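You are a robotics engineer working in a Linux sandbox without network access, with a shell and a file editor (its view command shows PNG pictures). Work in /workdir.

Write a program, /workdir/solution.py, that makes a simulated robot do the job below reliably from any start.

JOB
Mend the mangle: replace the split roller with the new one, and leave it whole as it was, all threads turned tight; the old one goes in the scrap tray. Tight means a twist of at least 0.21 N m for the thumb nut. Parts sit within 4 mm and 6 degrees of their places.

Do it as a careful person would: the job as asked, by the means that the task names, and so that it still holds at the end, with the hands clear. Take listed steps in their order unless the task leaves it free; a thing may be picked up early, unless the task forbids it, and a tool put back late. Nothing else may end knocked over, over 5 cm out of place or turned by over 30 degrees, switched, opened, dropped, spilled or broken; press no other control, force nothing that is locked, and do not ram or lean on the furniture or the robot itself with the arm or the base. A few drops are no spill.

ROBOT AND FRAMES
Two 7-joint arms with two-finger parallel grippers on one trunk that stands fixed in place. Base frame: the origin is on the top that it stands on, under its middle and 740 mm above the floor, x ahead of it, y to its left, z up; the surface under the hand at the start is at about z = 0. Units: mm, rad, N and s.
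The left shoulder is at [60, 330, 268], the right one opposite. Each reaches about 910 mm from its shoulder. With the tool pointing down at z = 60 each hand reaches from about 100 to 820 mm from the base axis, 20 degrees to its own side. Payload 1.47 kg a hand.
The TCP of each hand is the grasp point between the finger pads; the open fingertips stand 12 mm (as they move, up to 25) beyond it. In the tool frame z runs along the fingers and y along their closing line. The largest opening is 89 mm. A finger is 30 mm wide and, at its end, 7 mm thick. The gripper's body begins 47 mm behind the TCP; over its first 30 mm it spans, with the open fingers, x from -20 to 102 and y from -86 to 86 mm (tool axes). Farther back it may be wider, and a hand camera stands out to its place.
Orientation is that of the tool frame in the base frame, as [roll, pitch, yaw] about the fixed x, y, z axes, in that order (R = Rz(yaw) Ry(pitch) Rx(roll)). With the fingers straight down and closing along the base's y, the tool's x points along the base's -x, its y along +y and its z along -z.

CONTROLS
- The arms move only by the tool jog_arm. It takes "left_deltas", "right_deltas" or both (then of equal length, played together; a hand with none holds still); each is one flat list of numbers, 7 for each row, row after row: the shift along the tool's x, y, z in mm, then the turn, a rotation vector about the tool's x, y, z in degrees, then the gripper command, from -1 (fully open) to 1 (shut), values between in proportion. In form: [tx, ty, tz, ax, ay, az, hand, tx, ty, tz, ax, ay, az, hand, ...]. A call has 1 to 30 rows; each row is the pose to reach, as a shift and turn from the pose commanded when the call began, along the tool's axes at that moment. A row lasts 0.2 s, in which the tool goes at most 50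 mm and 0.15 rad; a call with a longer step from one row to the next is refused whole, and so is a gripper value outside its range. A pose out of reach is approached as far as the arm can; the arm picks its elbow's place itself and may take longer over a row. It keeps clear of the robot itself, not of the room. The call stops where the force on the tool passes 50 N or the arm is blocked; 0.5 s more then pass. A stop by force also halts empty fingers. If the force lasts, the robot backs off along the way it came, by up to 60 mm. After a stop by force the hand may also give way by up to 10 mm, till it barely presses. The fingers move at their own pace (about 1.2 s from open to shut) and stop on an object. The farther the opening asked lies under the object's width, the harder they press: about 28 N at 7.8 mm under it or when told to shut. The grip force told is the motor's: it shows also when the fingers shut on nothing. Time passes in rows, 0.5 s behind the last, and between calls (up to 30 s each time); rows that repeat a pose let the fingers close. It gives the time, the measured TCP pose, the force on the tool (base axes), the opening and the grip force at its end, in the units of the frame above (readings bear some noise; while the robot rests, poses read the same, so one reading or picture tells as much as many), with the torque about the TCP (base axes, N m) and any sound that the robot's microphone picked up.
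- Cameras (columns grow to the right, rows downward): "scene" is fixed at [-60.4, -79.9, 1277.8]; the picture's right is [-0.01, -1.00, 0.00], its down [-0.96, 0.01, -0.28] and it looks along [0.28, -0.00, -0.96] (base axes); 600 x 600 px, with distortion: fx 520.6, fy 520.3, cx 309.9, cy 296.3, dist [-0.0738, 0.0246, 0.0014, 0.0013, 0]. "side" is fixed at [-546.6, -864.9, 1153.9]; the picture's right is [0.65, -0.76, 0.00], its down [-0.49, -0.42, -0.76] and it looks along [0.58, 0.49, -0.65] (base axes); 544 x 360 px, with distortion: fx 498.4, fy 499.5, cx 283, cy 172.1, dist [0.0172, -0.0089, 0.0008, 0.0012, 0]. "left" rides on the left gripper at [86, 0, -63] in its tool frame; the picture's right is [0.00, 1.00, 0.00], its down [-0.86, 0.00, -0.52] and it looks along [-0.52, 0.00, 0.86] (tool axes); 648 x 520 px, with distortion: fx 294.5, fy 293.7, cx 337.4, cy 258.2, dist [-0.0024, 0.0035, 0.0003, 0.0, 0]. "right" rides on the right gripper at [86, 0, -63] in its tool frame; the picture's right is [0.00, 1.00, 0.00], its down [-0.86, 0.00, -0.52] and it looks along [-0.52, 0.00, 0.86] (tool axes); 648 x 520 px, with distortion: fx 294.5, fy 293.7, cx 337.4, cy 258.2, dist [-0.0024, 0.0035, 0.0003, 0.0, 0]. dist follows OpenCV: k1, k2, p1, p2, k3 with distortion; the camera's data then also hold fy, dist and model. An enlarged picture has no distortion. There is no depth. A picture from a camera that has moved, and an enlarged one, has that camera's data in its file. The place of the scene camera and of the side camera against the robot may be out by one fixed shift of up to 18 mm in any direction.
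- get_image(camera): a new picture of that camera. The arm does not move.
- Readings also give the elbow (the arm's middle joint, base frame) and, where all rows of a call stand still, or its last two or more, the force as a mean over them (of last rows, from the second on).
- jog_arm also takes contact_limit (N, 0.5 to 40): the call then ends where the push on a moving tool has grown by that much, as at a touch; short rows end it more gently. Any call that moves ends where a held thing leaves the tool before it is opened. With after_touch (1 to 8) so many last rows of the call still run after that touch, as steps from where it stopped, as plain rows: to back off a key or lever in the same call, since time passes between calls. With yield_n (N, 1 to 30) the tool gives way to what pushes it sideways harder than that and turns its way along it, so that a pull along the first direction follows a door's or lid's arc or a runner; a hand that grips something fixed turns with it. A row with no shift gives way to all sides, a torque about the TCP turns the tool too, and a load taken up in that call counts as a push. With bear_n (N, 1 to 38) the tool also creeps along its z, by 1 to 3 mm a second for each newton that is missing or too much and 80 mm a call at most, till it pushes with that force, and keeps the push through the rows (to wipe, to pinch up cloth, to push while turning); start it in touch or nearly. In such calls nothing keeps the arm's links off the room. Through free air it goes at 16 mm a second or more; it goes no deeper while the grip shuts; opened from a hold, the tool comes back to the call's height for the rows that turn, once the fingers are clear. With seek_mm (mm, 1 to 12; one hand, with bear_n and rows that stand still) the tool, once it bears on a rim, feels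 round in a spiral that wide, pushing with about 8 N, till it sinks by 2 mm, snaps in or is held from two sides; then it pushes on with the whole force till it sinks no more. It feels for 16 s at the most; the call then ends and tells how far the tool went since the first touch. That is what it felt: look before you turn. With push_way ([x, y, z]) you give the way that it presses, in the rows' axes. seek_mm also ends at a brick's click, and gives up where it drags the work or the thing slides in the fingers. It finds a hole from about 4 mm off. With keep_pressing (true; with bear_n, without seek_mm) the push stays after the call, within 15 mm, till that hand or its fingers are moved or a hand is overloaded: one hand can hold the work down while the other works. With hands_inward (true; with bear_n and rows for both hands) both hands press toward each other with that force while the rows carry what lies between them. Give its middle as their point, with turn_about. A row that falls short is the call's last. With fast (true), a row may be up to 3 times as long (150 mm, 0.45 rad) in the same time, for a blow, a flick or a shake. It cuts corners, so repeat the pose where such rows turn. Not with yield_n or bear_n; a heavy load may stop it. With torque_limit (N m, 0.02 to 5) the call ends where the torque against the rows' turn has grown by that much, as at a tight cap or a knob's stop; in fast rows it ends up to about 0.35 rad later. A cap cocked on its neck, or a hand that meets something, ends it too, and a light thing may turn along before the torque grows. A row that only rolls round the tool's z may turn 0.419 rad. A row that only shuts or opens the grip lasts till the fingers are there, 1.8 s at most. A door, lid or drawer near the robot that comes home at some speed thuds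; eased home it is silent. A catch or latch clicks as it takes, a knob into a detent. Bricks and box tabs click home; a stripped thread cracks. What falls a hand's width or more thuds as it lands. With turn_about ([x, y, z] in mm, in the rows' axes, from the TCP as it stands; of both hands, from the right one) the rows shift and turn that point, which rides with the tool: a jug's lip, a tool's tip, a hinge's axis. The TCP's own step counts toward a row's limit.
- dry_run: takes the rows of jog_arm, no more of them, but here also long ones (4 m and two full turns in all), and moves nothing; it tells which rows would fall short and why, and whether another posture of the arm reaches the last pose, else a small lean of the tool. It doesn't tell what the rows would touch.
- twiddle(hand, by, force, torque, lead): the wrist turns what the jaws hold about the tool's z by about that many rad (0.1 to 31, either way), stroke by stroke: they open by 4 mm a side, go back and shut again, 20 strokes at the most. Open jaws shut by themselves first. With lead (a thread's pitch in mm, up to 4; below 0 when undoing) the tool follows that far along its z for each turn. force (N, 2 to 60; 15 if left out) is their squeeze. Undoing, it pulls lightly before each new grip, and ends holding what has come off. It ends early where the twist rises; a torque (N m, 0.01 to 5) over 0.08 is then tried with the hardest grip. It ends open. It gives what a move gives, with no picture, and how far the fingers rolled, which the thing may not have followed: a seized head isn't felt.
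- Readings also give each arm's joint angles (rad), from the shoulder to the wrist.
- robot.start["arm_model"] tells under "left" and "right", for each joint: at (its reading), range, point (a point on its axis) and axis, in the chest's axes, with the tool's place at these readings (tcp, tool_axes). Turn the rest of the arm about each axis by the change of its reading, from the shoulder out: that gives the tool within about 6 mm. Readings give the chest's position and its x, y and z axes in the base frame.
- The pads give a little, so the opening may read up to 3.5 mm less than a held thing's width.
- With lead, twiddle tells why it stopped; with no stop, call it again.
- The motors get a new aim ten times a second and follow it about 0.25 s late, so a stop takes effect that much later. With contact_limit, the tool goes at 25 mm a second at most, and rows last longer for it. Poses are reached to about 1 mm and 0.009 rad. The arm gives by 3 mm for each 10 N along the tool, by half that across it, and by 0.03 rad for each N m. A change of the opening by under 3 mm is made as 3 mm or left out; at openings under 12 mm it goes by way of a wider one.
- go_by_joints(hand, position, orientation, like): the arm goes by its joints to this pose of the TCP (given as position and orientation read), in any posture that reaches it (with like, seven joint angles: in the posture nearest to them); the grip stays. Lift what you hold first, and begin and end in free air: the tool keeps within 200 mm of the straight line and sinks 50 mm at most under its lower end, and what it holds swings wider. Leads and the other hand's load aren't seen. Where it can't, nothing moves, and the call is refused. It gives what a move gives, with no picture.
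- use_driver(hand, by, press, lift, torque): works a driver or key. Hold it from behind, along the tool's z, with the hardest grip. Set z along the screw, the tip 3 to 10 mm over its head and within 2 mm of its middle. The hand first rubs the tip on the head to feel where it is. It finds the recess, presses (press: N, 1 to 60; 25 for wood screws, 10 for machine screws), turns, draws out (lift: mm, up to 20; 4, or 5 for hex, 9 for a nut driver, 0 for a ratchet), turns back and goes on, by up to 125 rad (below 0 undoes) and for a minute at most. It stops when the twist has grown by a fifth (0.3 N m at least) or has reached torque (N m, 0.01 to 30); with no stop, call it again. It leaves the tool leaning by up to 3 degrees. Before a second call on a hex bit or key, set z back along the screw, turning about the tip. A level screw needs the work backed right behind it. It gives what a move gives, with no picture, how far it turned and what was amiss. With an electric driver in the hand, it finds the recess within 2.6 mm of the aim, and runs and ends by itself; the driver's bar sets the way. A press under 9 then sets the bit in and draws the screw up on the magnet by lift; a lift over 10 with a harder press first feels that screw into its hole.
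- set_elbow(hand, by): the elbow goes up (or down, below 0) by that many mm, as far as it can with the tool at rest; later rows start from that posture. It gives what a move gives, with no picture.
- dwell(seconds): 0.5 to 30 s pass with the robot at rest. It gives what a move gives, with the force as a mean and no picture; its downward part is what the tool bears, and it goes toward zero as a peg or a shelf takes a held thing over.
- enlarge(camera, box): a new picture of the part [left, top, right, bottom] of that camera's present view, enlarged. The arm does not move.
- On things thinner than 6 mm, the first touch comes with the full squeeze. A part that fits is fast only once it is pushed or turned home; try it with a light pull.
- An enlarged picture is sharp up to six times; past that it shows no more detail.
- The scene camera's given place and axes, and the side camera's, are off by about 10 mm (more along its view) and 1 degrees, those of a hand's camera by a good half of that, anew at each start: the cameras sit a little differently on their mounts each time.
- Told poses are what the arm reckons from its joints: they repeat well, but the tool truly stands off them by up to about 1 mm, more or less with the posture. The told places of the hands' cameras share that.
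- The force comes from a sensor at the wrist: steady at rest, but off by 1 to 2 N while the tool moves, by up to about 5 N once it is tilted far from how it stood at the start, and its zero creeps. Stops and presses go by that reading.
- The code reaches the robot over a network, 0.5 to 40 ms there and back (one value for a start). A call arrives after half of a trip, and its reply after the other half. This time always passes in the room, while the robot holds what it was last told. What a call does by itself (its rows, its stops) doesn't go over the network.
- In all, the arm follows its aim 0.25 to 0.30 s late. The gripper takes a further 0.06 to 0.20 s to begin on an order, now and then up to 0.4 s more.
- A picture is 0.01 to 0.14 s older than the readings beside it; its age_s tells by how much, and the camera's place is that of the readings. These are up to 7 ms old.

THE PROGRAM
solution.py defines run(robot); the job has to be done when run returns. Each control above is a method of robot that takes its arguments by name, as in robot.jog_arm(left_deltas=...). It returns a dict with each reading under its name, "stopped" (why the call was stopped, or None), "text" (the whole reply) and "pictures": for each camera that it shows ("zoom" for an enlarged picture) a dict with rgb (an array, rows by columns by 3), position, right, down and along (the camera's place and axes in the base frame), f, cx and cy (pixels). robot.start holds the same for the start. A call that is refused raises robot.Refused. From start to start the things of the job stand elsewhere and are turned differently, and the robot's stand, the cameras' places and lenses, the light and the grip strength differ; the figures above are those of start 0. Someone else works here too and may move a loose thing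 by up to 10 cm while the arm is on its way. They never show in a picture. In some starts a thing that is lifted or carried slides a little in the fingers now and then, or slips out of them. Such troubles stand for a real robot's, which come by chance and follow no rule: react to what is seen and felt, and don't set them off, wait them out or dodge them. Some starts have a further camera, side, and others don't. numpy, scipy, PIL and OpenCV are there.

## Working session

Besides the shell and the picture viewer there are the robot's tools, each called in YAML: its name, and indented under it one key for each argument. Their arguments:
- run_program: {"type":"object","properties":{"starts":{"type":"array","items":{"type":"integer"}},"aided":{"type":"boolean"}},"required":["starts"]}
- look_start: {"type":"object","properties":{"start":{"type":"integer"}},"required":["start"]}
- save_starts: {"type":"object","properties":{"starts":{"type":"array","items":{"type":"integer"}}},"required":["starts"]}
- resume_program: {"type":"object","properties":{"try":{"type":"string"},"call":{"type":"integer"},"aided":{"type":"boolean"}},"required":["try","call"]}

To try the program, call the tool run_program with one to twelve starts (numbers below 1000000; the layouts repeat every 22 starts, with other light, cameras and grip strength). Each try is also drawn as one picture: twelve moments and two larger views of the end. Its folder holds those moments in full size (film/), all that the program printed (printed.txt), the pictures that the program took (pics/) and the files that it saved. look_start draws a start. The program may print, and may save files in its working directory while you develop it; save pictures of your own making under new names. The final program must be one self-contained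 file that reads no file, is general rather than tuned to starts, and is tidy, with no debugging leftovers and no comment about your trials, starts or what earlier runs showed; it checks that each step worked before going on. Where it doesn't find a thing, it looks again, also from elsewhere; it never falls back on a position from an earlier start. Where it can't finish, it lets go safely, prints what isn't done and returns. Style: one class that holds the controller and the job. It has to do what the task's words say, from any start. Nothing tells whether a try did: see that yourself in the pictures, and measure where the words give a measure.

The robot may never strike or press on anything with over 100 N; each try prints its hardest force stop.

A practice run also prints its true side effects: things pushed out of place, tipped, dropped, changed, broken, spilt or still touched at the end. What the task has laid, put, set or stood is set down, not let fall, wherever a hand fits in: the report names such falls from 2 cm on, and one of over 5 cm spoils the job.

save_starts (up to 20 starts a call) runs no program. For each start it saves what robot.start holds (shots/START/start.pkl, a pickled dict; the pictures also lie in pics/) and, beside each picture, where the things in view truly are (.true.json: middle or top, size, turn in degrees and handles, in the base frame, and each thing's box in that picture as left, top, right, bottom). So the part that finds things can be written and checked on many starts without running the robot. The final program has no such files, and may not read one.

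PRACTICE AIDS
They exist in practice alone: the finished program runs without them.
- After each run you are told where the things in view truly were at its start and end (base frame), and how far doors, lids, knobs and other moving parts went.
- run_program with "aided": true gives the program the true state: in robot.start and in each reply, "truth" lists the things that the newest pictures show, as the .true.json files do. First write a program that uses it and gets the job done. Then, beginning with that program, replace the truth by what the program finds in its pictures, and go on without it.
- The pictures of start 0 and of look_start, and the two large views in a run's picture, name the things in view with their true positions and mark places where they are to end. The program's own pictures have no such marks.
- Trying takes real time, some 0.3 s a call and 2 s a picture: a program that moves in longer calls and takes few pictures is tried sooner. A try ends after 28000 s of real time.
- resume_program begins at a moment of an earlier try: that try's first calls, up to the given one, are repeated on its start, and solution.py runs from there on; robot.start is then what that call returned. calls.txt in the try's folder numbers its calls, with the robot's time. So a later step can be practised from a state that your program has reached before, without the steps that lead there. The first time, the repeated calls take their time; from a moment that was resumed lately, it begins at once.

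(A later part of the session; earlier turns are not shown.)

```bash
cd /workdir; cat src/30_vision.py src/35_search.py
```

```text
# --------------------------------------------------------------------------------------------- vision

def view_of(picture):
    """A picture without distortion, with its camera's told pose."""
    rgb = np.ascontiguousarray(picture["rgb"][:, :, :3], np.uint8)
    lens = np.array([[picture["f"], 0, picture["cx"]], [0, picture.get("fy", picture["f"]), picture["cy"]], [0, 0, 1.0]])
    if np.any(picture.get("dist", 0)):
        maps = cv2.initUndistortRectifyMap(lens, np.array(picture["dist"], float), None, lens, rgb.shape[1::-1], cv2.CV_32F)
        rgb = cv2.remap(rgb, *maps, cv2.INTER_CUBIC, borderMode=cv2.BORDER_REPLICATE)
    told = shift(*picture["position"])
    told[:3, :3] = Rotation.from_matrix(np.array([picture[axis] for axis in ("right", "down", "along")]).T).as_matrix()
    tone = np.sqrt(cv2.GaussianBlur(rgb.astype(np.float32), (0, 0), 0.7) + 12) * 22
    return Record(rgb=rgb, tone=tone, lens=lens, told=told, pose=told, covers=[], size=np.array(rgb.shape[1::-1]))


def project(view, points):
    """Pixels and depths of points."""
    local = moved(inverse(view.pose), points)
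    depth = local[..., 2]
    return local[..., :2] / np.maximum(depth, 1)[..., None] * view.lens[[0, 1], [0, 1]] + view.lens[:2, 2], depth


def in_picture(view, points, border=2):
    pixels, depth = project(view, points)
    return (depth > 20) & (pixels >= border).all(-1) & (pixels <= view.size - 1 - border).all(-1)


def on_plane(view, pixels, z):
    """The points at height z that pixels show."""
    rays = np.c_[(np.atleast_2d(pixels) - view.lens[:2, 2]) / view.lens[[0, 1], [0, 1]], np.ones(len(np.atleast_2d(pixels)))]
    rays = rays @ view.pose[:3, :3].T
    return view.pose[:3, 3] + rays * ((z - view.pose[2, 3]) / np.minimum(rays[:, 2], -1e-3))[:, None]


def hidden(eye, points, things):
    """Which points are hidden from the eye by things, given as (shape, pose)."""
    covered = np.zeros(len(points), bool)
    for form, pose in things:
        back = inverse(pose)
        start, rays = moved(back, eye), (points - eye) @ back[:3, :3].T
        lengths = np.linalg.norm(rays, axis=1)
        for body in form.solids:
            offset = body.middle - start
            near = np.flatnonzero(~covered & (offset @ offset - (rays @ offset / lengths) ** 2 < body.radius ** 2))
            if len(near):
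                speed = rays[near] @ body.planes[:, :3].T
                speed[np.abs(speed) < 1e-9] = 1e-9
                cross = -(body.planes[:, :3] @ start + body.planes[:, 3]) / speed
                enter = np.where(speed < 0, cross, 0).max(1)
                leave = np.minimum(np.where(speed > 0, cross, 1).min(1), 1)
                covered[near[(leave - enter) * lengths[near] > 0.6]] = True
    return covered


def visible_edges(view, form, pose, others=()):
    """The edge points of a shape that a view shows, and the direction across the edge in the picture."""
    eye = moved(inverse(pose), view.pose[:3, 3])
    sight = eye - form.points
    facing = np.einsum("nij,nj->ni", form.normals, sight / np.linalg.norm(sight, axis=1)[:, None])
    outline = (facing[:, 0] > 0) != (facing[:, 1] > 0)
    index = np.flatnonzero(outline | form.sharp & (facing.min(1) > 0.1))
    points = moved(pose, form.points[index])
    keep = in_picture(view, points, 4)
    index, points = index[keep], points[keep]
    keep = ~hidden(view.pose[:3, 3], points, [(form, pose), *others, *view.covers])
    index, points = index[keep], points[keep]
    pixels = project(view, points)[0]
    along = project(view, points + 0.1 * form.tangents[index] @ pose[:3, :3].T)[0] - pixels
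    along /= np.linalg.norm(along, axis=1)[:, None] + 1e-12
    return Record(index=index, points=points, pixels=pixels, along=along, across=along[:, ::-1] * [1, -1],
                  outline=outline[index])


def edge_profiles(view, edges, reach):
    """Strength of the change of colour across each edge point, at offsets from -reach to reach pixels."""
    steps = np.arange(-reach - 1, reach + 2)
    line = edges.pixels[:, None] + edges.across[:, None] * steps[None, :, None]
    colours = sum(cv2.remap(view.tone, (line + edges.along[:, None] * side).astype(np.float32), None, cv2.INTER_LINEAR,
                            borderMode=cv2.BORDER_REPLICATE) for side in (-2, -1, 0, 1, 2)) / 5
    return np.linalg.norm(colours[:, 2:] - colours[:, :-2], axis=2) / 2


def edge_peaks(profiles):
    """Offsets and strengths of the three strongest edges in each profile."""
    left, middle, right = profiles[:, :-2], profiles[:, 1:-1], profiles[:, 2:]
    peaks = np.where((middle > left) & (middle >= right), middle, 0)
    offsets = np.arange(peaks.shape[1]) - peaks.shape[1] // 2 + 0.5 * (left - right) / np.minimum(left + right - 2 * middle, -1e-6)
    best = np.argsort(-peaks, axis=1)[:, :3]
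    return np.take_along_axis(offsets, best, 1), np.take_along_axis(peaks, best, 1)


def edge_slopes(view, edges, pivot):
    """How many pixels each edge point moves across its edge for a small shift and turn in the pivot's axes."""
    local = moved(inverse(view.pose), edges.points)
    focal = view.lens[[0, 1], [0, 1]] * edges.across / local[:, 2:]
    slope = np.c_[focal, -(focal * local[:, :2]).sum(1) / local[:, 2]] @ view.pose[:3, :3].T @ pivot[:3, :3]
    return np.c_[slope, np.cross(moved(inverse(pivot), edges.points), slope)]


def sweep_edges(views, form, pose, pivot, spread, others):
    """The shift and turn within about the spread that lays most edge points on edges of the pictures."""
    tables = []
    for view in views:
        edges = visible_edges(view, form, pose, others)
        if len(edges.index) >= 8:
            slopes = edge_slopes(view, edges, pivot) * spread
            reach = int(np.clip(2 * np.median(np.linalg.norm(slopes, axis=1)) + 3, 4, 70))
            strength = edge_profiles(view, edges, reach)
            strength = strength / (strength + 0.5 * strength.max(1, keepdims=True) + 6) * (0.5 + edges.outline[:, None])
            every = 1 + len(slopes) // 300
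            tables.append((slopes[::every], strength[::every].astype(np.float32), reach))
    random = np.random.default_rng(0)
    best = np.zeros((1, 6))
    for scale, count in ((0.8, 3000), (0.35, 1500), (0.15, 1000), (0.06, 600)) if tables else ():
        tries = np.r_[best, best[random.integers(len(best), size=count)] + random.normal(size=(count, 6)) * scale]
        score = -0.004 * (tries ** 2).sum(1)
        for slopes, strength, reach in tables:
            soft = cv2.GaussianBlur(strength, (0, 1), max(0.5, 0.16 * scale * reach))
            soft -= soft.mean(1, keepdims=True)
            soft[:, [0, -1]] = 0
            columns = np.clip(np.rint(tries @ slopes.T).astype(int) + reach, 0, 2 * reach)
            score += soft[np.arange(len(slopes)), columns].mean(1) / len(tables)
        best = tries[np.argsort(-score)[:max(1, count // 100)]]
    return best[0] * spread


def fit_pose(views, form, pose, spread, pivot=None, others=(), sweep=True):
    """Lay a shape on the edges in the views. The spread tells how far the pose may be off, as a shift along and a
    turn about the axes of the pivot. Gives the pose, the share of the outline that lies on edges, how many points
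    of the outline are in sight, and the information matrix of the fit."""
    pivot = shift(*pose[:3, 3]) if pivot is None else pivot
    spread = np.asarray(spread, float)
    inner = inverse(pivot) @ pose
    six = sweep_edges(views, form, pose, pivot, spread, others) if sweep else np.zeros(6)
    fit = Record(pose=pose, share=0.0, count=0, information=np.eye(6) * 1e-9)
    for width in (3.0, 2.0, 1.2, 0.8, 0.8):
        pose = pivot @ pose_of(six) @ inner
        rows = []
        for view in views:
            edges = visible_edges(view, form, pose, others)
            if len(edges.index):
                grain = max(1.0, (view.lens[0, 0] / 300) ** 0.7)
                offsets, strengths = edge_peaks(edge_profiles(view, edges, int(2.5 * width * grain) + 2))
                rows.append((edge_slopes(view, edges, pivot @ shift(*six[:3])) / grain, offsets / grain, strengths, edges.outline))
        if not rows:
            return fit
        slopes, offsets, strengths, outline = (np.concatenate(column) for column in zip(*rows))
        trust = np.clip((strengths - 2) / 8, 0, 1) * np.sqrt(strengths / (strengths.max(1, keepdims=True) + 1e-6))
        step = np.zeros(6)
        for _ in range(4):
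            weights = trust * np.exp(-0.5 * ((offsets - (slopes @ step)[:, None]) / width) ** 2)
            pick = weights.argmax(1)[:, None]
            miss = np.take_along_axis(offsets, pick, 1)[:, 0]
            weight = np.take_along_axis(weights, pick, 1)[:, 0] * np.where(outline, 1.0, 0.4)
            information = slopes.T @ (slopes * weight[:, None]) * 0.5
            step = np.linalg.solve(information + np.diag(spread ** -2.0), slopes.T @ (weight * miss) * 0.5 - six / spread ** 2)
        six = six_of(shift(*(six + step)[:3]) @ turn(*step[3:]) @ turn(*six[3:]))
        hits = ((np.abs(offsets - (slopes @ step)[:, None]) < 1.0) & (strengths > 4)).any(1)
        fit = Record(pose=pivot @ pose_of(six) @ inner, share=hits[outline].sum() / max(1, outline.sum()),
                     count=int(outline.sum()), information=information)
    return fit




def colour_masks(view):
    """Sort the pixels by their colour against the table's, which is the greenest large area."""
    logs = np.log(cv2.GaussianBlur(view.rgb.astype(np.float32), (0, 0), 1.0) + 6)
    tints = logs @ np.array([[1, 0, 0], [-1, -1, 1], [0, 1, 0]], np.float32)
    some = tints[::4, ::4].reshape(-1, 3)
    some = some[some[:, 2] >= np.percentile(some[:, 2], 20)]
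    green = -some[:, 0] - 0.45 * some[:, 1]
    table = np.median(some[green >= np.percentile(green, 85)], axis=0)
    for _ in range(3):
        apart = np.abs(some - table)[:, :2].max(1)
        table = np.median(some[apart <= apart.min() + 0.05], axis=0)
    red, blue, light = np.moveaxis(tints - table, 2, 0)
    bare = (np.hypot(red, blue) < 0.08) & (light > -0.7)
    masks = {"table": bare, "any": ~bare, "blue": (blue - 1.5 * red > 0.2) & (light < -0.2), "wood": (red > 0.1) & (blue < 0.06),
             "pale": (red > 0.04) & (red < 0.22) & (blue > 0.07) & (blue < 0.3) & (light > -0.6)}
    return {colour: mask.astype(np.uint8) for colour, mask in masks.items()}


def unhidden(view, things):
    """Mask of the pixels that show neither the robot nor the things, given as (shape, pose)."""
    mask = np.ones(view.rgb.shape[:2], np.uint8)
    for pixel, depth, radius in zip(*project(view, view.balls.centres), view.balls.radii):
        if depth > radius + 30:
            cv2.circle(mask, tuple(pixel.astype(int).tolist()), int(1.25 * radius * view.lens[0, 0] / depth), 0, -1)
    for form, pose in (*things, *view.covers):
        for body in form.solids:
            pixels, depth = project(view, moved(pose, body.corners))
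            if (depth > 5).sum() > 2:
                cv2.fillConvexPoly(mask, cv2.convexHull(pixels[depth > 5].astype(np.int32)), 0)
    return cv2.erode(mask, np.ones((5, 5), np.uint8))


def grid_of(xs, ys):
    return np.dstack([*np.meshgrid(xs, ys), np.zeros((len(ys), len(xs)))])


def colour_counts(views, masks, colour, points):
    """How many views show each point of a grid, and how many of them show it in the colour."""
    seen, hits = np.zeros((2, *points.shape[:2]), np.float32)
    for view, mask in zip(views, masks):
        pixels, depth = project(view, points)
        states = cv2.remap(mask * (1 + view.colours[colour]), pixels.astype(np.float32), None, cv2.INTER_NEAREST) * (depth > 20)
        seen += states > 0
        hits += states > 1
    return seen, hits


def likely_poses(views, masks, kind, form, lying, grid, allowed):
    """Where on the grid a shape that lies this way matches the colours in the views best: (score, pose), best first."""
    cell = grid[0, 1, 0] - grid[0, 0, 0]
    corners = moved(lying, form.corners)
    steps = np.arange(-1, 1.001, 1 / (np.abs(corners[:, :2]).max() * 1.15 // cell + 6))
    steps *= cell / (steps[1] - steps[0])
    patch, layers = grid_of(steps, steps), []
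    for z in moved(lying, [(0, 0, level) for level in kind.levels])[:, 2]:
        local = moved(inverse(lying), patch.reshape(-1, 3) + z * UP)
        for colour in {body.colour for body in form.solids} - {None}:
            inside = np.any([depth_in(body, local) > -cell / 3 for body in form.solids if body.colour == colour], axis=0)
            if inside.any():
                inside = inside.reshape(patch.shape[:2]).astype(np.float32)
                ring = cv2.dilate(inside, np.ones((9, 9))) - cv2.dilate(inside, np.ones((3, 3)))
                seen, hits = colour_counts(views, masks, colour, grid + z * UP)
                layers.append(((hits - seen / 2) / (seen + 0.2), inside / inside.sum() - ring / ring.sum()))
    best, yaws = np.full(grid.shape[:2], -1.0), np.zeros(grid.shape[:2])
    for yaw in np.arange(0, kind.repeat + 1e-3, 6 * DEG):
        spin = cv2.getRotationMatrix2D((len(steps) // 2,) * 2, -yaw / DEG, 1)
        score = sum(cv2.filter2D(evidence, -1, cv2.warpAffine(kernel, spin, kernel.shape), borderType=cv2.BORDER_CONSTANT)
                    for evidence, kernel in layers) / len(layers)
        yaws[score > best] = yaw
        best = np.maximum(best, score)
    best[~allowed] = -1
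    found = []
    while len(found) < 3 and best.max() > max([0.15] + [0.6 * score for score, _ in found]):
        peak = np.unravel_index(best.argmax(), best.shape)
        found.append((best[peak], upright(*grid[peak], yaws[peak]) @ lying))
        best[np.linalg.norm(grid - grid[peak], axis=2) < 10 * cell] = -1
    return found
```

```bash
cd /workdir; cat src/40_arms.py src/50_grips.py
```

```text
# ----------------------------------------------------------------------------------------------- arms

# Capsules round the right arm with its joints at zero, from the shoulder; the left arm is its mirror image.
LINK_CAPSULES = ((0, (0, 0, -215), (0, 0, 0), 54), (1, (0, 0, 0), (0, 80, 0), 54), (1, (0, 85, 0), (0, 85, 125), 48),
                 (1, (0, 40, 125), (0, 0, 125), 48), (1, (0, 0, 175), (0, 0, 225), 48), (2, (52, 10, 293), (52, -80, 293), 52),
                 (3, (26, -90, 330), (-25, -90, 400), 46), (3, (-25, -45, 400), (-25, 0, 400), 48),
                 (3, (-25, 0, 450), (-25, 0, 500), 47), (4, (-25, -55, 555), (-25, -65, 635), 42),
                 (5, (-25, 15, 635), (-101, 0, 625), 45), (5, (-101, 0, 670), (-101, 0, 720), 44))
SWIVELS = (0.0, 0.7, -0.7, 1.3, -1.3)
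MAST_CAPSULES = (((0, 0, 30), (0, 0, 60), 52), ((-70, 0, 110), (60, 0, 110), 34), ((-10, 0, 135), (-165, 0, 650), 29),
                 ((-140, 0, 720), (-100, 0, 830), 90))


def balls_along(start, end, radius):
    count = math.ceil(math.dist(start, end) / (1.1 * radius)) + 1
    return [(*centre, radius) for centre in np.linspace(start, end, count)]


def hand_balls(opening):
    """Rows of x, y, z, radius that cover the gripper and its camera, in the tool's frame."""
    half, tip = opening / 2, fingertip(opening)
    balls = [(0, 0, -128, 40), (0, 0, -67, 20), (86, 0, -64, 17), (74, 0, -92, 14), (58, 0, -120, 14)]
    for side in (1, -1):
        balls += [(0, side * 18, -100, 36), (0, side * 30, -67, 20), (0, side * (half + 22), tip - 70, 20)]
        balls += [(x, side * (half + 7), tip - 38, 8) for x in (-8, 8)]
        balls += [(x, side * (half + 3.5), tip - back, 3.5) for x in (-11.5, 0, 11.5) for back in (3.5, 18)]
    return np.array(balls)


def link_poses(arm, angles):
    """For rows of joint angles: how each of the seven links has moved from where it is with all joints at zero."""
    angles = np.asarray(angles, float)[..., None, None]
    links = np.eye(4) + np.sin(angles) * arm.twists + (1 - np.cos(angles)) * (arm.twists @ arm.twists)
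    for joint in range(1, 7):
        links[..., joint, :, :] = links[..., joint - 1, :, :] @ links[..., joint, :, :]
    return links


def twists_of(points, axes):
    twists = np.zeros((7, 4, 4))
    for twist, point, axis in zip(twists, points, axes):
        twist[:3, :3] = cross_matrix(axis)
        twist[:3, 3] = np.cross(point, axis)
    return twists


def arm_of(model, chest):
    """The robot's own arm model, turned back to where all joints stand at zero."""
    points, axes = moved(chest, model["point"]), np.array(model["axis"], float) @ chest[:3, :3].T
    axes /= np.linalg.norm(axes, axis=1)[:, None]
    tool = shift(*model["tcp"])
    tool[:3, :3] = Rotation.from_matrix(np.array(model["tool_axes"]).T).as_matrix()
    links = link_poses(Record(twists=twists_of(points, axes)), -np.array(model["at"]))
    points = np.array([moved(link, point) for link, point in zip(links, points)])
    axes = np.einsum("nij,nj->ni", links[:, :3, :3], axes)
    mirror = round(axes[0, 2])
    balls = np.array([(link, *ball) for link, *capsule in LINK_CAPSULES for ball in balls_along(*capsule)])
    balls[:, 1:4] = balls[:, 1:4] * (1, mirror, 1) + points[1]
    limits = np.array(model["range"], float).T + [[0.06], [-0.06]]
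    limits[0, 3] = 0.62  # short of the stretched elbow
    return Record(points=points, axes=axes, twists=twists_of(points, axes), tool=links[6] @ chest @ tool, limits=limits,
                  shoulder=points[1], mirror=mirror, balls=balls)


def arm_balls(arm, angles, carried):
    """The balls of an arm at rows of joint angles, with the carried ones that are given in the tool's frame."""
    balls = np.r_[arm.balls, np.c_[np.full(len(carried), 6), moved(arm.tool, carried[:, :3]), carried[:, 3]]]
    links, owners = link_poses(arm, angles), balls[:, 0].astype(int)
    centres = [balls[owners == link, 1:4] @ np.swapaxes(links[..., link, :3, :3], -1, -2) + links[..., link, None, :3, 3]
               for link in range(7)]
    return Record(centres=np.concatenate(centres, axis=-2), radii=balls[:, 4], links=owners)


def room_to_boxes(centres, radii, boxes, pose):
    """Distance from balls to the nearest of some boxes; it is exact only where it is small."""
    def distance(points, low, high):
        return np.linalg.norm(np.maximum(np.maximum(low - points, points - high), 0), axis=-1)

    local = moved(inverse(pose), centres)
    room = distance(local, boxes[:, 0].min(0), boxes[:, 1].max(0))
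    near = room - radii < 40
    room[near] = distance(local[near][:, None], boxes[:, 0], boxes[:, 1]).min(1)
    return room - radii


def room_to_balls(centres, radii, others, other_radii):
    """Least distance between two sets of balls, for each row of them."""
    squares = (centres ** 2).sum(-1)[..., None] + (others ** 2).sum(-1)[..., None, :] - 2 * centres @ np.swapaxes(others, -1, -2)
    return (np.sqrt(np.maximum(squares, 0)) - radii[:, None] - other_radii).min((-1, -2))


def step_towards(arm, angles, goals):
    """One step of least joint motion, as the robot takes it, and whether the goals were all but reached before it."""
    links = link_poses(arm, angles)
    tools = links[:, 6] @ arm.tool
    axes = np.einsum("njab,jb->nja", links[:, :, :3, :3], arm.axes)
    points = np.einsum("njab,jb->nja", links[:, :, :3, :3], arm.points) + links[:, :, :3, 3]
    slopes = np.concatenate([np.cross(axes, tools[:, None, :3, 3] - points) / 300, axes], axis=2)
    turns = Rotation.from_matrix(goals[:, :3, :3] @ np.swapaxes(tools[:, :3, :3], 1, 2)).as_rotvec()
    miss = np.c_[(goals[:, :3, 3] - tools[:, :3, 3]) / 300, turns]
    step = (slopes @ np.linalg.solve(np.swapaxes(slopes, 1, 2) @ slopes + 1e-4 * np.eye(6), miss[..., None]))[..., 0]
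    step *= 0.4 / np.maximum(np.abs(step).max(1, keepdims=True), 0.4)
    return angles + step, np.abs(miss).max(1) < 0.01


def within_limits(arm, angles):
    return ((angles > arm.limits[0]) & (angles < arm.limits[1])).all(-1)


def follow(arm, starts, paths):
    """The joint angles along paths of tool poses, and which of the poses are reached."""
    longest = max(map(len, paths))
    paths = np.array([[*path, *[path[-1]] * (longest - len(path))] for path in paths])
    angles, trace = np.broadcast_to(starts, (len(paths), 7)), []
    for goals in np.swapaxes(paths, 0, 1):
        for _ in range(3):
            angles, reached = step_towards(arm, angles, goals)
        trace.append((angles, reached & within_limits(arm, angles)))
    return [np.stack(column, axis=1) for column in zip(*trace)]


def postures(arm, goals, swivel):
    """Elbow-up joint angles for tool poses, with the elbow swung sideways by about the swivel, and which are reached."""
    goals = np.array(goals)
    angles = np.tile([0.0, 0.0, 0.0, 1.6, 0.0, 1.54, 0.0], (len(goals), 1))
    angles[:, 0] = arm.mirror * np.arctan2(goals[:, 1, 3] - arm.shoulder[1], goals[:, 0, 3] - arm.shoulder[0]) + swivel
    angles[:, 2] = -swivel
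    rolls = np.swapaxes(link_poses(arm, angles)[:, 6] @ arm.tool, 1, 2) @ goals
    angles[:, 6] = np.arctan2(rolls[:, 1, 0], rolls[:, 0, 0]) * (arm.axes[6] @ arm.tool[:3, 2])
    for _ in range(12):
        angles, reached = step_towards(arm, angles, goals)
    angles[:, 6] = wrapped(angles[:, 6])
    return angles, reached & within_limits(arm, angles)


def awkwardness(arm, angles):
    """About how many seconds of detour it is worth to avoid a posture."""
    spare = np.minimum(angles - arm.limits[0], arm.limits[1] - angles).min(-1)
    return 2.5 * np.maximum(np.abs(angles[..., 2]) - 0.5, 0) ** 2 + 8 * np.maximum(0.3 - spare, 0)


def routes(arm, start, goal):
    """Ways of the tool from start to goal: up, round the arm's base and down, with the hand turning either way."""
    offsets = np.array([start[:2, 3], goal[:2, 3]]) - arm.shoulder[:2]
    radii, bearings = np.hypot(*offsets.T), np.arctan2(offsets[:, 1], offsets[:, 0])
    change = Rotation.from_matrix(goal[:3, :3] @ start[:3, :3].T)
    yaw = wrapped(2 * math.atan2(*change.as_quat()[2:]))
    tilt = (Rotation.from_rotvec(-yaw * UP) * change).as_rotvec()
    length = math.hypot(radii[1] - radii[0], radii.max() * (bearings[1] - bearings[0]))
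    lowest = max(start[2, 3], goal[2, 3])
    found = []
    for height, lead, swing in itertools.product({lowest, max(lowest, 335), max(lowest, 400)}, (0.0, 0.3),
                                                 (yaw, yaw - math.copysign(2 * math.pi, yaw))):
        knots = np.array([(0, start[2, 3]), (lead, height), (1 - lead, height), (1, goal[2, 3])])
        stops = [knots[-1:]]
        for a, b in zip(knots[-2::-1], knots[:0:-1]):
            share, rise = b - a
            rows = max(math.hypot(share * length, rise) / 44, share * (abs(swing) + np.linalg.norm(tilt)) / 0.14)
            stops.insert(0, np.linspace(a, b, math.ceil(rows), endpoint=False))
        shares, heights = np.concatenate([knots[:1], np.concatenate(stops)[1:-1], knots[-1:]])[1:].T
        path = np.tile(np.eye(4), (len(shares), 1, 1))
        spins = Rotation.from_rotvec(np.outer(shares, swing * UP)) * Rotation.from_rotvec(np.outer(shares, tilt))
        radius, bearing = np.interp(shares, (0, 1), radii), np.interp(shares, (0, 1), bearings)
        path[:, :3, :3] = spins.as_matrix() @ start[:3, :3]
        path[:, :3, 3] = np.c_[arm.shoulder[0] + radius * np.cos(bearing), arm.shoulder[1] + radius * np.sin(bearing), heights]
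        found.append(list(path))
    return found


# ---------------------------------------------------------------------------------------------- grips

def grips_of(kind, tilted):
    """Tool poses in a part's own frame with what each costs: the plain ones, or also those that lean along the part."""
    pitches = np.array([0, 12, -12, 24, -24, 36, 48]) * DEG if tilted else (0,)
    offsets = (0, -18, -36, 18) if tilted and kind is ROLLER else (0,)
    return [(upright(0, 0, kind.pinch, yaw) @ shift(x=kind.along + offset) @ turn(x=math.pi) @ turn(y=pitch) @ shift(z=-kind.depth),
             6 * abs(pitch) + abs(offset) / 9) for yaw, pitch, offset in itertools.product(kind.headings, pitches, offsets)]


def same_poses(kind, pose, tilted):
    """The poses that a round part may as well be said to have, with what it costs to take it so."""
    if kind is NUT:
        return [(pose @ turn(z=angle), 0) for angle in np.arange(12) * 30 * DEG]
    if kind is ROLLER and tilted:
        return [(pose @ turn(x=angle), 6 * abs(angle)) for angle in np.arange(-4, 5) * 8 * DEG]
    return [(pose, 0)]


def same_seats(kind, seat):
    """The poses that are as good as a part's seat."""
    return [seat @ turn(z=2 * math.pi * index / count) for count in [12 if kind is NUT else 2 if kind is ROLLER else 1]
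            for index in range(count)]


def backed(tool, by):
    """A tool pose drawn back as steeply as the fingers slide along what lies between them."""
    way = UP - tool[2, 1] * tool[:3, 1]
    return shift(*way * by / np.linalg.norm(way)) @ tool


def is_long(kind):
    return kind.boxes[:, 1, 0].max() > 100


def hover_height(kind):
    """The height of a part's origin at which it passes clear over the studs."""
    return 254 - kind.boxes[:, 0, 2].min()


def viewpoint(target, yaw, height):
    """The hanging tool pose at a height from which the hand's camera looks at a point."""
    return hanging(target[0], target[1], height, yaw) @ shift(x=0.6 * (height + 63 - target[2]) - 86)


def travel_time(start, goal):
    distance, angle = gap(start, goal)
    return max(distance / 220, angle / 0.7)


def crowding(room, wanted):
    """Cost of a narrow place; endless where there is no room."""
    return np.where(room > 0, 4 * np.maximum(1 - room / wanted, 0) ** 2, np.inf)
```

```bash
cd /workdir; sed -n 1,420p src/60_mender.py
```

```text
# ------------------------------------------------------------------------------------------------ job

class Mender:
    """Controller and job. A step that fails raises RuntimeError; the part is then taken up afresh."""

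    def __init__(self, robot):
        def thing(name, kind, seat=None, seated=False):
            return Record(name=name, kind=kind, pose=None, seat=seat, seated=seated, hand=None, held=None, refitted=False)

        self.robot, self.reply = robot, robot.start
        chest = shift(*self.reply["chest position"])
        chest[:3, :3] = Rotation.from_matrix(np.array(self.reply["chest axes"]).T).as_matrix()
        self.arms = {hand: arm_of(self.reply["arm_model"][hand], chest) for hand in HANDS}
        self.mast = np.array([ball for capsule in MAST_CAPSULES for ball in balls_along(*capsule)])
        self.openings = {hand: min(self.reply[hand + "_width"], 89.0) for hand in HANDS}
        self.waiting_poses = {hand: hanging(arm.shoulder[0] + 190, arm.shoulder[1] - 250 * arm.mirror, 450, -100 * DEG * arm.mirror)
                              for hand, arm in self.arms.items()}
        self.waiting = {}

        self.frame, self.tray = thing("mangle", FRAME), thing("scrap tray", TRAY)
        self.rest, self.leaflet = thing("roller rest", REST), thing("leaflet", LEAFLET)
        self.stack = [thing(name, kind, seat, True) for name, kind, seat in STACK]
        self.old, self.new = thing("split roller", ROLLER, ROLLER_SEAT, True), thing("new roller", ROLLER, ROLLER_SEAT)
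        self.things = [self.frame, self.tray, self.rest, self.leaflet, *self.stack, self.old, self.new]

        # A Kalman filter keeps how each camera sits on its mount and where the mangle stands.
        self.mounts = {hand: np.eye(4) for hand in HANDS}
        self.doubt = np.diag(np.square(([5] * 3 + [0.01] * 3) * 2 + [30, 30, 0.5, 0.001, 0.001, 0.1]))
        self.grid = grid_of(np.arange(-200, 1100, 6), np.arange(-900, 900, 6))
        self.bare = np.zeros(self.grid.shape[:2], bool)
        self.shunned = []

    # ------------------------------------------------------------------------------------ readings

    def tool(self, hand):
        pose = shift(*self.reply[hand + "_position"])
        pose[:3, :3] = Rotation.from_euler("xyz", self.reply[hand + "_orientation"]).as_matrix()
        return pose

    def angles(self, hand):
        return np.array(self.reply[hand + "_joint angles"])

    def force(self, hand):
        return np.array(self.reply.get(hand + "_mean force", self.reply[hand + "_force"]))

    def load(self, hand):
        return next((thing for thing in self.things if thing.hand == hand), None)

    def accept(self, reply):
        """Take in new readings; held parts go with their hands, unless the fingers have closed past them."""
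        self.reply = reply
        for hand in HANDS:
            part = self.load(hand)
            if part and not part.seated:
                part.pose = self.tool(hand) @ part.held
                if reply[hand + "_width"] < part.kind.width - 6:
                    part.hand, part.pose = None, upright(*part.pose[:2, 3], part.kind.stand, heading(part.pose))
                    raise RuntimeError(f"the {part.name} has slipped out of the fingers")

    # -------------------------------------------------------------------------------------- moving

    @staticmethod
    def deltas(hand, rows):
        """Rows of shift, turn and opening, as the robot takes them."""
        rows = np.array(rows, float)
        return {hand + "_deltas": np.c_[rows[:, :3], rows[:, 3:6] / DEG, 1 - rows[:, 6] / 44.5].ravel().tolist()}

    def rows_to(self, hand, poses):
        back, rows = inverse(self.tool(hand)), []
        for pose in poses:
            six = six_of(back @ pose)
            if rows and np.linalg.norm(six[3:] - rows[-1][3:6]) > math.pi:
                six[3:] *= 1 - 2 * math.pi / np.linalg.norm(six[3:])
            rows.append([*six, self.openings[hand]])
        return rows

    def jog(self, hand, rows, **limit):
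        """Drive rows; tells whether the limit on force or torque ended them."""
        self.waiting.pop(hand, None)
        self.openings[hand] = rows[-1][6]
        self.accept(self.robot.jog_arm(**self.deltas(hand, rows), **limit))
        if self.reply["stopped"] and not limit:
            raise RuntimeError(f"the {hand} arm was stopped: {self.reply['stopped']}")
        return bool(self.reply["stopped"])

    def drive(self, hand, poses, **limit):
        for first in range(0, len(poses), 30):
            if self.jog(hand, self.rows_to(hand, poses[first:first + 30]), **limit):
                return True
            if gap(self.tool(hand), poses[first:first + 30][-1])[0] > 9:
                raise RuntimeError(f"the {hand} arm fell short of its way")
        return False

    def in_reach(self, hand, rows):
        return "fall short" not in self.robot.dry_run(**self.deltas(hand, rows))["text"]

    def settle(self, hand, goal, tolerance):
        """Correct the pose till no point within 120 mm of the TCP is farther off than about the tolerance."""
        for _ in range(4):
            distance, angle = gap(self.tool(hand), goal)
            if max(distance, 100 * angle) < tolerance:
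                return
            self.drive(hand, straight(self.tool(hand), goal))

    def grip(self, hand, opening):
        self.jog(hand, [[0, 0, 0, 0, 0, 0, opening]])

    def give_way(self, hand, free):
        """Follow the push of a gripped part that is held fast, along the closing line, till none is left."""
        for _ in range(3):
            push = (self.force(hand) - free) @ self.tool(hand)[:3, 1]
            if abs(push) < 1.0:
                return
            self.jog(hand, [[0, np.clip(0.17 * push, -3, 3), 0, 0, 0, 0, 0]] * 2)

    def lower(self, hand, goal, beyond=2.5):
        """Feel straight down to a little beyond the goal, slowly at both ends. Gives the height over the goal at
        which something was touched, or None."""
        height = self.tool(hand)[2, 3] - goal[2, 3]
        heights = [height]
        while heights[-1] > -beyond:
            heights.append(max(-beyond, heights[-1] - (1.5 if heights[-1] > height - 6 or heights[-1] < 7 else 5)))
        if self.drive(hand, [raised(goal, by) for by in heights[1:]], contact_limit=3):
            return self.tool(hand)[2, 3] - goal[2, 3]
        return None

    # ------------------------------------------------------------------------------------ planning

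    def fixed_balls(self, hand, planned=False):
        """The mast and the other arm, as it stands or as it will wait."""
        other = HANDS[1 - HANDS.index(hand)]
        angles = self.angles(other)
        if planned and other not in self.waiting:
            angles = postures(self.arms[other], [self.waiting_poses[other]], 0)[0][0]
        balls = arm_balls(self.arms[other], angles, hand_balls(self.openings[other]))
        return np.r_[balls.centres, self.mast[:, :3]], np.r_[balls.radii, self.mast[:, 3]]

    def clearance(self, hand, angles, opening, ignore=None, laden=False, planned=False):
        """For rows of joint angles: the room round the hand and its load, and that round the arm and to the robot."""
        carried, part = hand_balls(opening), self.load(hand)
        if laden and part:
            points = part.kind.form.points[::1 + len(part.kind.form.points) // 40]
            carried = np.r_[carried, np.c_[moved(part.held, points), np.ones(len(points))]]
        balls = arm_balls(self.arms[hand], angles, carried)
        room = balls.centres[..., 2] - balls.radii
        for thing in self.things:
            if thing.pose is not None and thing.hand is None and thing is not ignore:
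                room = np.minimum(room, room_to_boxes(balls.centres, balls.radii, thing.kind.boxes, thing.pose))
        moving, outer, inner = balls.links > 0, balls.links > 4, balls.links < 2
        to_others = room_to_balls(balls.centres[..., moving, :], balls.radii[moving], *self.fixed_balls(hand, planned))
        to_itself = room_to_balls(balls.centres[..., outer, :], balls.radii[outer], balls.centres[..., inner, :], balls.radii[inner])
        to_things = room[..., moving & (balls.links < 6)].min(-1) - 5
        return room[..., balls.links == 6].min(-1), np.minimum(to_things, np.minimum(to_others, to_itself))

    def handiness(self, hand, chains, opening, ignore=None):
        """What it costs a hand to take up all poses of each chain; endless where it can't."""
        arm, chains = self.arms[hand], np.array(chains)
        costs = np.full(len(chains), np.inf)
        for swivel in SWIVELS:
            wanting = np.flatnonzero(costs > 1.5)
            if len(wanting):
                angles, reached = postures(arm, chains[wanting].reshape(-1, 4, 4), swivel)
                reached = reached.reshape(len(wanting), -1).all(1)
                wanting, angles = wanting[reached], angles.reshape(len(wanting), -1, 7)[reached]
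            if len(wanting):
                at_hand, at_arm = self.clearance(hand, angles, opening, ignore, planned=True)
                cost = (awkwardness(arm, angles) + crowding(at_hand - 0.5, 2) + crowding(at_arm, 25)).max(1)
                costs[wanting] = np.minimum(costs[wanting], cost)
        return costs

    def path_costs(self, hand, starts, paths, then, opening, ignore):
        """What it costs to drive each path and after it the poses then; also the joint angles at the paths' ends."""
        arm = self.arms[hand]
        angles, reached = follow(arm, starts, paths)
        costs = np.where(reached.all(1), 0.2 * np.array([len(path) for path in paths]), np.inf)
        going = np.flatnonzero(reached.all(1))
        if len(going):
            at_hand, at_arm = self.clearance(hand, angles[going], opening, laden=True)
            now_hand, now_arm = self.clearance(hand, self.angles(hand)[None], opening, laden=True)
            costs[going] += crowding(at_hand.min(1) - min(10, now_hand[0] - 3), 20) + crowding(at_arm.min(1) - min(0, now_arm[0] - 3), 25)
            costs[going] += awkwardness(arm, angles[going]).max(1) / 2 + awkwardness(arm, angles[going, -1])
        going = np.flatnonzero(np.isfinite(costs))
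        if len(going) and len(then):
            later, reached = follow(arm, angles[going, -1], [then] * len(going))
            at_arm = self.clearance(hand, later, opening, ignore)[1]
            costs[going] += np.where(reached.all(1), crowding(at_arm.min(1), 25) + awkwardness(arm, later).max(1), np.inf)
        return costs

    def go(self, hand, goal, then=(), ignore=None):
        """Take a hand to a pose, in a posture from which it can go on through the poses then. Tells if there is a way."""
        other = HANDS[1 - HANDS.index(hand)]
        if goal is not self.waiting_poses[hand]:
            self.step_aside(other)
        arm, start, part = self.arms[hand], self.tool(hand), self.load(hand)
        opening = part.kind.width if part else self.openings[hand]
        then = [pose for a, b in zip([goal, *then], then) for pose in straight(a, b, 35)]
        paths = routes(arm, start, goal)
        costs = self.path_costs(hand, self.angles(hand), paths, then, opening, ignore)
        if costs.min() > 0.2 * len(paths[costs.argmin()]) + 3 and self.go_round(hand, goal, then, opening, ignore, costs.min()):
            return True
        if np.isfinite(costs.min()):
            self.drive(hand, [*paths[costs.argmin()], goal])
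        return bool(np.isfinite(costs.min()))

    def go_round(self, hand, goal, then, opening, ignore, to_beat):
        """Change the arm's posture by its joints high over the table and go on from there, if that costs less."""
        arm, start = self.arms[hand], self.tool(hand)
        height = 440 if self.load(hand) else 370

        def over(pose):
            offset = pose[:2, 3] - arm.shoulder[:2]
            offset *= np.clip(np.linalg.norm(offset), 220, 520) / np.linalg.norm(offset)
            return upright(*arm.shoulder[:2] + offset, max(height, pose[2, 3]), 0) @ shift(*-pose[:3, 3]) @ pose

        ups, downs = (min(routes(arm, a, b), key=lambda path: self.ease(path, a, b)) for a, b in ((start, over(start)), (over(goal), goal)))
        rise = self.path_costs(hand, self.angles(hand), [ups], (), opening, None)[0]
        before = follow(arm, self.angles(hand), [ups])[0][0, -1]
        likes = np.array([postures(arm, [over(goal)], swivel)[0][0] for swivel in SWIVELS])
        costs = self.path_costs(hand, likes, [[over(goal), *downs]] * len(likes), then, opening, ignore) + 0.2 * len(ups) + 4
        at_hand, at_arm = self.clearance(hand, np.linspace(before, likes, 16), opening, laden=True)
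        costs += crowding(at_hand.min(0) - 20, 30) + crowding(np.maximum(at_arm.min(0), 1), 25) / 2
        if not (np.isfinite(rise) and costs.min() < to_beat):
            return False
        self.drive(hand, ups)
        try:
            self.accept(self.robot.go_by_joints(hand=hand, position=over(goal)[:3, 3].tolist(), like=likes[costs.argmin()].tolist(),
                                                orientation=Rotation.from_matrix(goal[:3, :3]).as_euler("xyz").tolist()))
        except self.robot.Refused as refusal:
            raise RuntimeError(f"the {hand} arm can't change its posture: {refusal}") from refusal
        if gap(self.tool(hand), over(goal))[0] > 9:
            raise RuntimeError(f"the {hand} arm was stopped as it changed its posture")
        self.drive(hand, [*downs, goal])
        return True

    @staticmethod
    def ease(path, start, goal):
        return len(path)

    def step_aside(self, hand):
        """Take a hand out to its own side, clear of the other one's work."""
        if hand not in self.waiting:
            if not self.go(hand, self.waiting_poses[hand]):
                raise RuntimeError(f"the {hand} arm finds no way aside")
            self.waiting[hand] = True

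    def start_cost(self, hand, goal):
        """About the seconds that a hand needs to get to a pose, with those for the other one to step aside."""
        others_busy = any(other not in self.waiting for other in HANDS if other != hand)
        shunned = sum(30 for who, pose in self.shunned if who == hand and gap(pose, goal)[0] < 40 and gap(pose, goal)[1] < 0.2)
        return travel_time(self.tool(hand), goal) + 4 * others_busy + shunned

    # ------------------------------------------------------------------------------------- looking

    def view(self, hand):
        """The hand camera's picture in the last reply, with what of the robot may be in it."""
        view = view_of(self.reply["pictures"][hand])
        view.hand, view.pose, view.colours = hand, view.told @ self.mounts[hand], colour_masks(view)
        view.covers = [(finger_shape(np.clip(self.reply[hand + "_width"], 0, 89)), self.tool(hand))]
        own, (centres, radii) = arm_balls(self.arms[hand], self.angles(hand), np.zeros((0, 4))), self.fixed_balls(hand)
        view.balls = Record(centres=np.r_[own.centres[own.links < 4], centres], radii=np.r_[own.radii[own.links < 4], radii])
        return view

    def look(self, hand):
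        for _ in range(2):
            before = self.tool(hand)
            self.accept(self.robot.get_image(camera=hand))
            if gap(before, self.tool(hand))[0] < 0.45:
                break
        return self.view(hand)

    def look_at(self, target, hands, earlier=(), height=370):
        """A view of a point from a handy place, from another side than the earlier views; None if there is none."""
        choices = []
        for hand in hands:
            poses = [viewpoint(target, yaw, height) for yaw in np.arange(12) * 30 * DEG]
            for pose, cost in zip(poses, self.handiness(hand, [[pose] for pose in poses], self.openings[hand])):
                alike = sum(max(0.0, pose[:3, 1] @ view.pose[:3, 0] + 0.3) for view in earlier)
                choices.append((cost + self.start_cost(hand, pose) + 8 * alike, hand, pose))
        for cost, hand, pose in sorted(choices, key=lambda choice: choice[0])[:4]:
            if np.isfinite(cost) and self.go(hand, pose):
                return self.look(hand)
        return None

    def shapes_but(self, thing):
        """The shape that is fitted for a thing, and the other things as (shape, pose)."""
        own = [part for part in self.things if thing is self.frame and part.seated and (part.kind is BAR or not part.refitted)]
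        others = [(other.kind.form, other.pose) for other in self.things
                  if other.pose is not None and other is not thing and not any(other is part for part in own)]
        return joined([(thing.kind.form, np.eye(4)), *((part.kind.form, part.seat) for part in own)]), others

    def put_mangle(self, pose):
        self.frame.pose = pose
        for part in self.things:
            if part.seated:
                part.pose = pose @ part.seat

    def find(self, thing, views, radius=None):
        """Look for a thing in views, all over the table or within a radius of its last place. Tells if it was found."""
        kind, (form, others) = thing.kind, self.shapes_but(thing)
        covering = [(other, pose) for other, pose in others if other is not TRAY.form and other is not REST.form]
        masks = [unhidden(view, covering) for view in views]
        grid, allowed = self.grid, self.table(views)
        if radius:
            steps = np.arange(-radius, radius + 1, 6 if is_long(kind) else 3)
            grid = grid_of(thing.pose[0, 3] + steps, thing.pose[1, 3] + steps)
            allowed = np.ones(grid.shape[:2], bool)
        lying = shift(z=getattr(kind, "stand", 0) + 8 * (kind is ROLLER))
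        guesses = [pose @ turn(z=yaw) for _, pose in likely_poses(views, masks, kind, form, lying, grid, allowed)
                   for yaw in ((0, math.pi) if kind is BLOCK else (0,))]
        spread = [8, 8, 1.5, 0.005, 0.005, 0.06] if is_long(kind) else [3, 3, 1, 0.005, 0.005, 0.25 * (kind is not NUT) + 0.001]
        if kind is ROLLER:
            spread = [8, 6, 6, 0.001, 0.05, 0.06]
        elif kind in (FRAME, LEAFLET):
            spread = [15, 15, 6, 0.012, 0.012, 0.08]
        best = None
        for guess in [thing.pose] * bool(radius) + guesses:
            def worth(view):
                return len(visible_edges(view, form, guess, others).index) / np.linalg.norm(view.pose[:3, 3] - guess[:3, 3])

            fit = fit_pose(sorted(views, key=worth)[-1 if kind is FRAME else -2:], form, guess, spread, guess, others)
            fit.merit = fit.share * min(1.0, fit.count / 60)
            if best is None or fit.merit > best.merit + 0.03:
                best = fit
        if best is None or best.merit < (0.35 if kind is LEAFLET else 0.55):
            return False
        pose = best.pose
        if kind.repeat == math.pi and thing.pose is not None and pose[:3, 0] @ thing.pose[:3, 0] < 0:
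            pose = pose @ turn(z=math.pi)
        if thing is self.frame:
            self.doubt[[12, 13, 17], [12, 13, 17]] += np.square([8, 8, 0.03])
            self.put_mangle(upright(*pose[:2, 3], 0, heading(pose)))
        else:
            thing.pose = pose
        return True

    def table(self, views):
        """The cells of the grid within the outline of the table, as far as it has been seen."""
        bare = self.bare | self.bare_in(views)
        outline = np.zeros(bare.shape, np.uint8)
        if bare.any():
            cv2.fillConvexPoly(outline, cv2.convexHull(cv2.findNonZero(bare.astype(np.uint8))), 1)
        return outline > 0

    def bare_in(self, views):
        hits = colour_counts(views, [unhidden(view, ()) for view in views], "table", self.grid)[1]
        return cv2.morphologyEx((hits > 0).astype(np.uint8), cv2.MORPH_OPEN, np.ones((7, 7))) > 0

    def seek(self, thing, views):
        """Find a thing in the views, or else from other sides of its last place and from all over the table."""
        if views and self.find(thing, views):
            return
        views = list(views)
        for _ in range(0 if thing.pose is None else 3):
            view = self.look_at(thing.pose[:3, 3] * (1, 1, 0), HANDS, views, 340)
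            views += [view] * (view is not None)
            if view and self.find(thing, views, 260):
                return
        for target in ((420, 0), (330, -380), (330, 380), (150, 0), (750, 0), (100, -560), (100, 560)):
            view = self.look_at((*target, 0), HANDS, views[-1:], 430)
            views += [view] * (view is not None)
            if view and self.find(thing, views):
                return
        raise RuntimeError(f"the {thing.name} isn't to be seen")

    def measure_mangle(self, view):
        """Where a view shows the mangle, or None. The fit also corrects the mount of the view's camera."""
        first = 6 * HANDS.index(view.hand)
        for searched in (False, True):
            if searched and not self.find(self.frame, [view], 160):
                return None
            pivot = self.frame.pose @ shift(z=180)
            lever, slopes = adjoint(inverse(pivot) @ view.pose), np.zeros((6, 18))
            slopes[:, first:first + 6], slopes[:, 12:] = -lever, np.eye(6)
            noise = lever @ np.diag(np.square([0.35] * 3 + [0.0012] * 3)) @ lever.T
            spread = np.sqrt(np.diag(slopes @ self.doubt @ slopes.T + noise)) + [2.5, 2.5, 0.5, 0.002, 0.002, 0.006]
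            form, others = self.shapes_but(self.frame)
            fit = fit_pose([view], form, self.frame.pose, spread, pivot, others)
            if fit.share > (0.5 if searched else 0.62) and fit.count > 50:
                break
        else:
            return None
        miss = six_of(inverse(pivot) @ fit.pose @ shift(z=180))
        noise += np.linalg.inv(0.1 * fit.information + np.diag((3 * spread) ** -2.0))
        self.doubt[[12, 13, 17], [12, 13, 17]] += np.square([0.1, 0.1, 0.0005])
        if miss @ np.linalg.solve(slopes @ self.doubt @ slopes.T + noise, miss) > 30:
            self.doubt[[12, 13, 17], [12, 13, 17]] += np.square([8, 8, 0.03])
        gain = self.doubt @ slopes.T @ np.linalg.inv(slopes @ self.doubt @ slopes.T + noise)
        change, seen = gain @ miss, inverse(view.pose) @ fit.pose
        self.doubt -= gain @ slopes @ self.doubt
        for hand, six in zip(HANDS, (change[:6], change[6:12])):
            self.mounts[hand] = self.mounts[hand] @ pose_of(six)
        self.put_mangle(pivot @ pose_of(change[12:]) @ shift(z=-180))
        view.pose = view.told @ self.mounts[view.hand]
        return view.pose @ seen

    def measure(self, thing, view):
        """Where a view shows a thing that isn't held. If it doesn't, the thing is sought and None is given."""
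        if thing is self.frame or thing.seated:
            seen = self.measure_mangle(view)
            if seen is not None:
                return seen @ thing.seat if thing.seated else seen
        elif self.find(thing, [view], 150):
            return thing.pose
        self.seek(self.frame if thing.seated else thing, [])
        return None

    def measure_load(self, part, view):
        """Find how a part lies in the fingers now."""
        tool, others = self.tool(part.hand), self.shapes_but(part)[1]
        pivot = tool @ shift(z=part.kind.depth)
        fits = [fit_pose([view], part.kind.form, tool @ part.held, spread, pivot, others)
                for spread in ([1.5, 0.6, 1.5, 0.008, 0.015, 0.006], [6, 0.6, 6, 0.008, 0.2, 0.006])]
        fit = fits[int(fits[1].share > fits[0].share + 0.08)]
        if fit.share < 0.5:
            raise RuntimeError(f"the {part.name} doesn't lie in the fingers as it should")
        part.pose, part.held = fit.pose, inverse(tool) @ fit.pose

    def survey(self):
        """Find the things, calibrate both hand cameras on the mangle and map the bare table."""
        views = [self.view(hand) for hand in HANDS]
```

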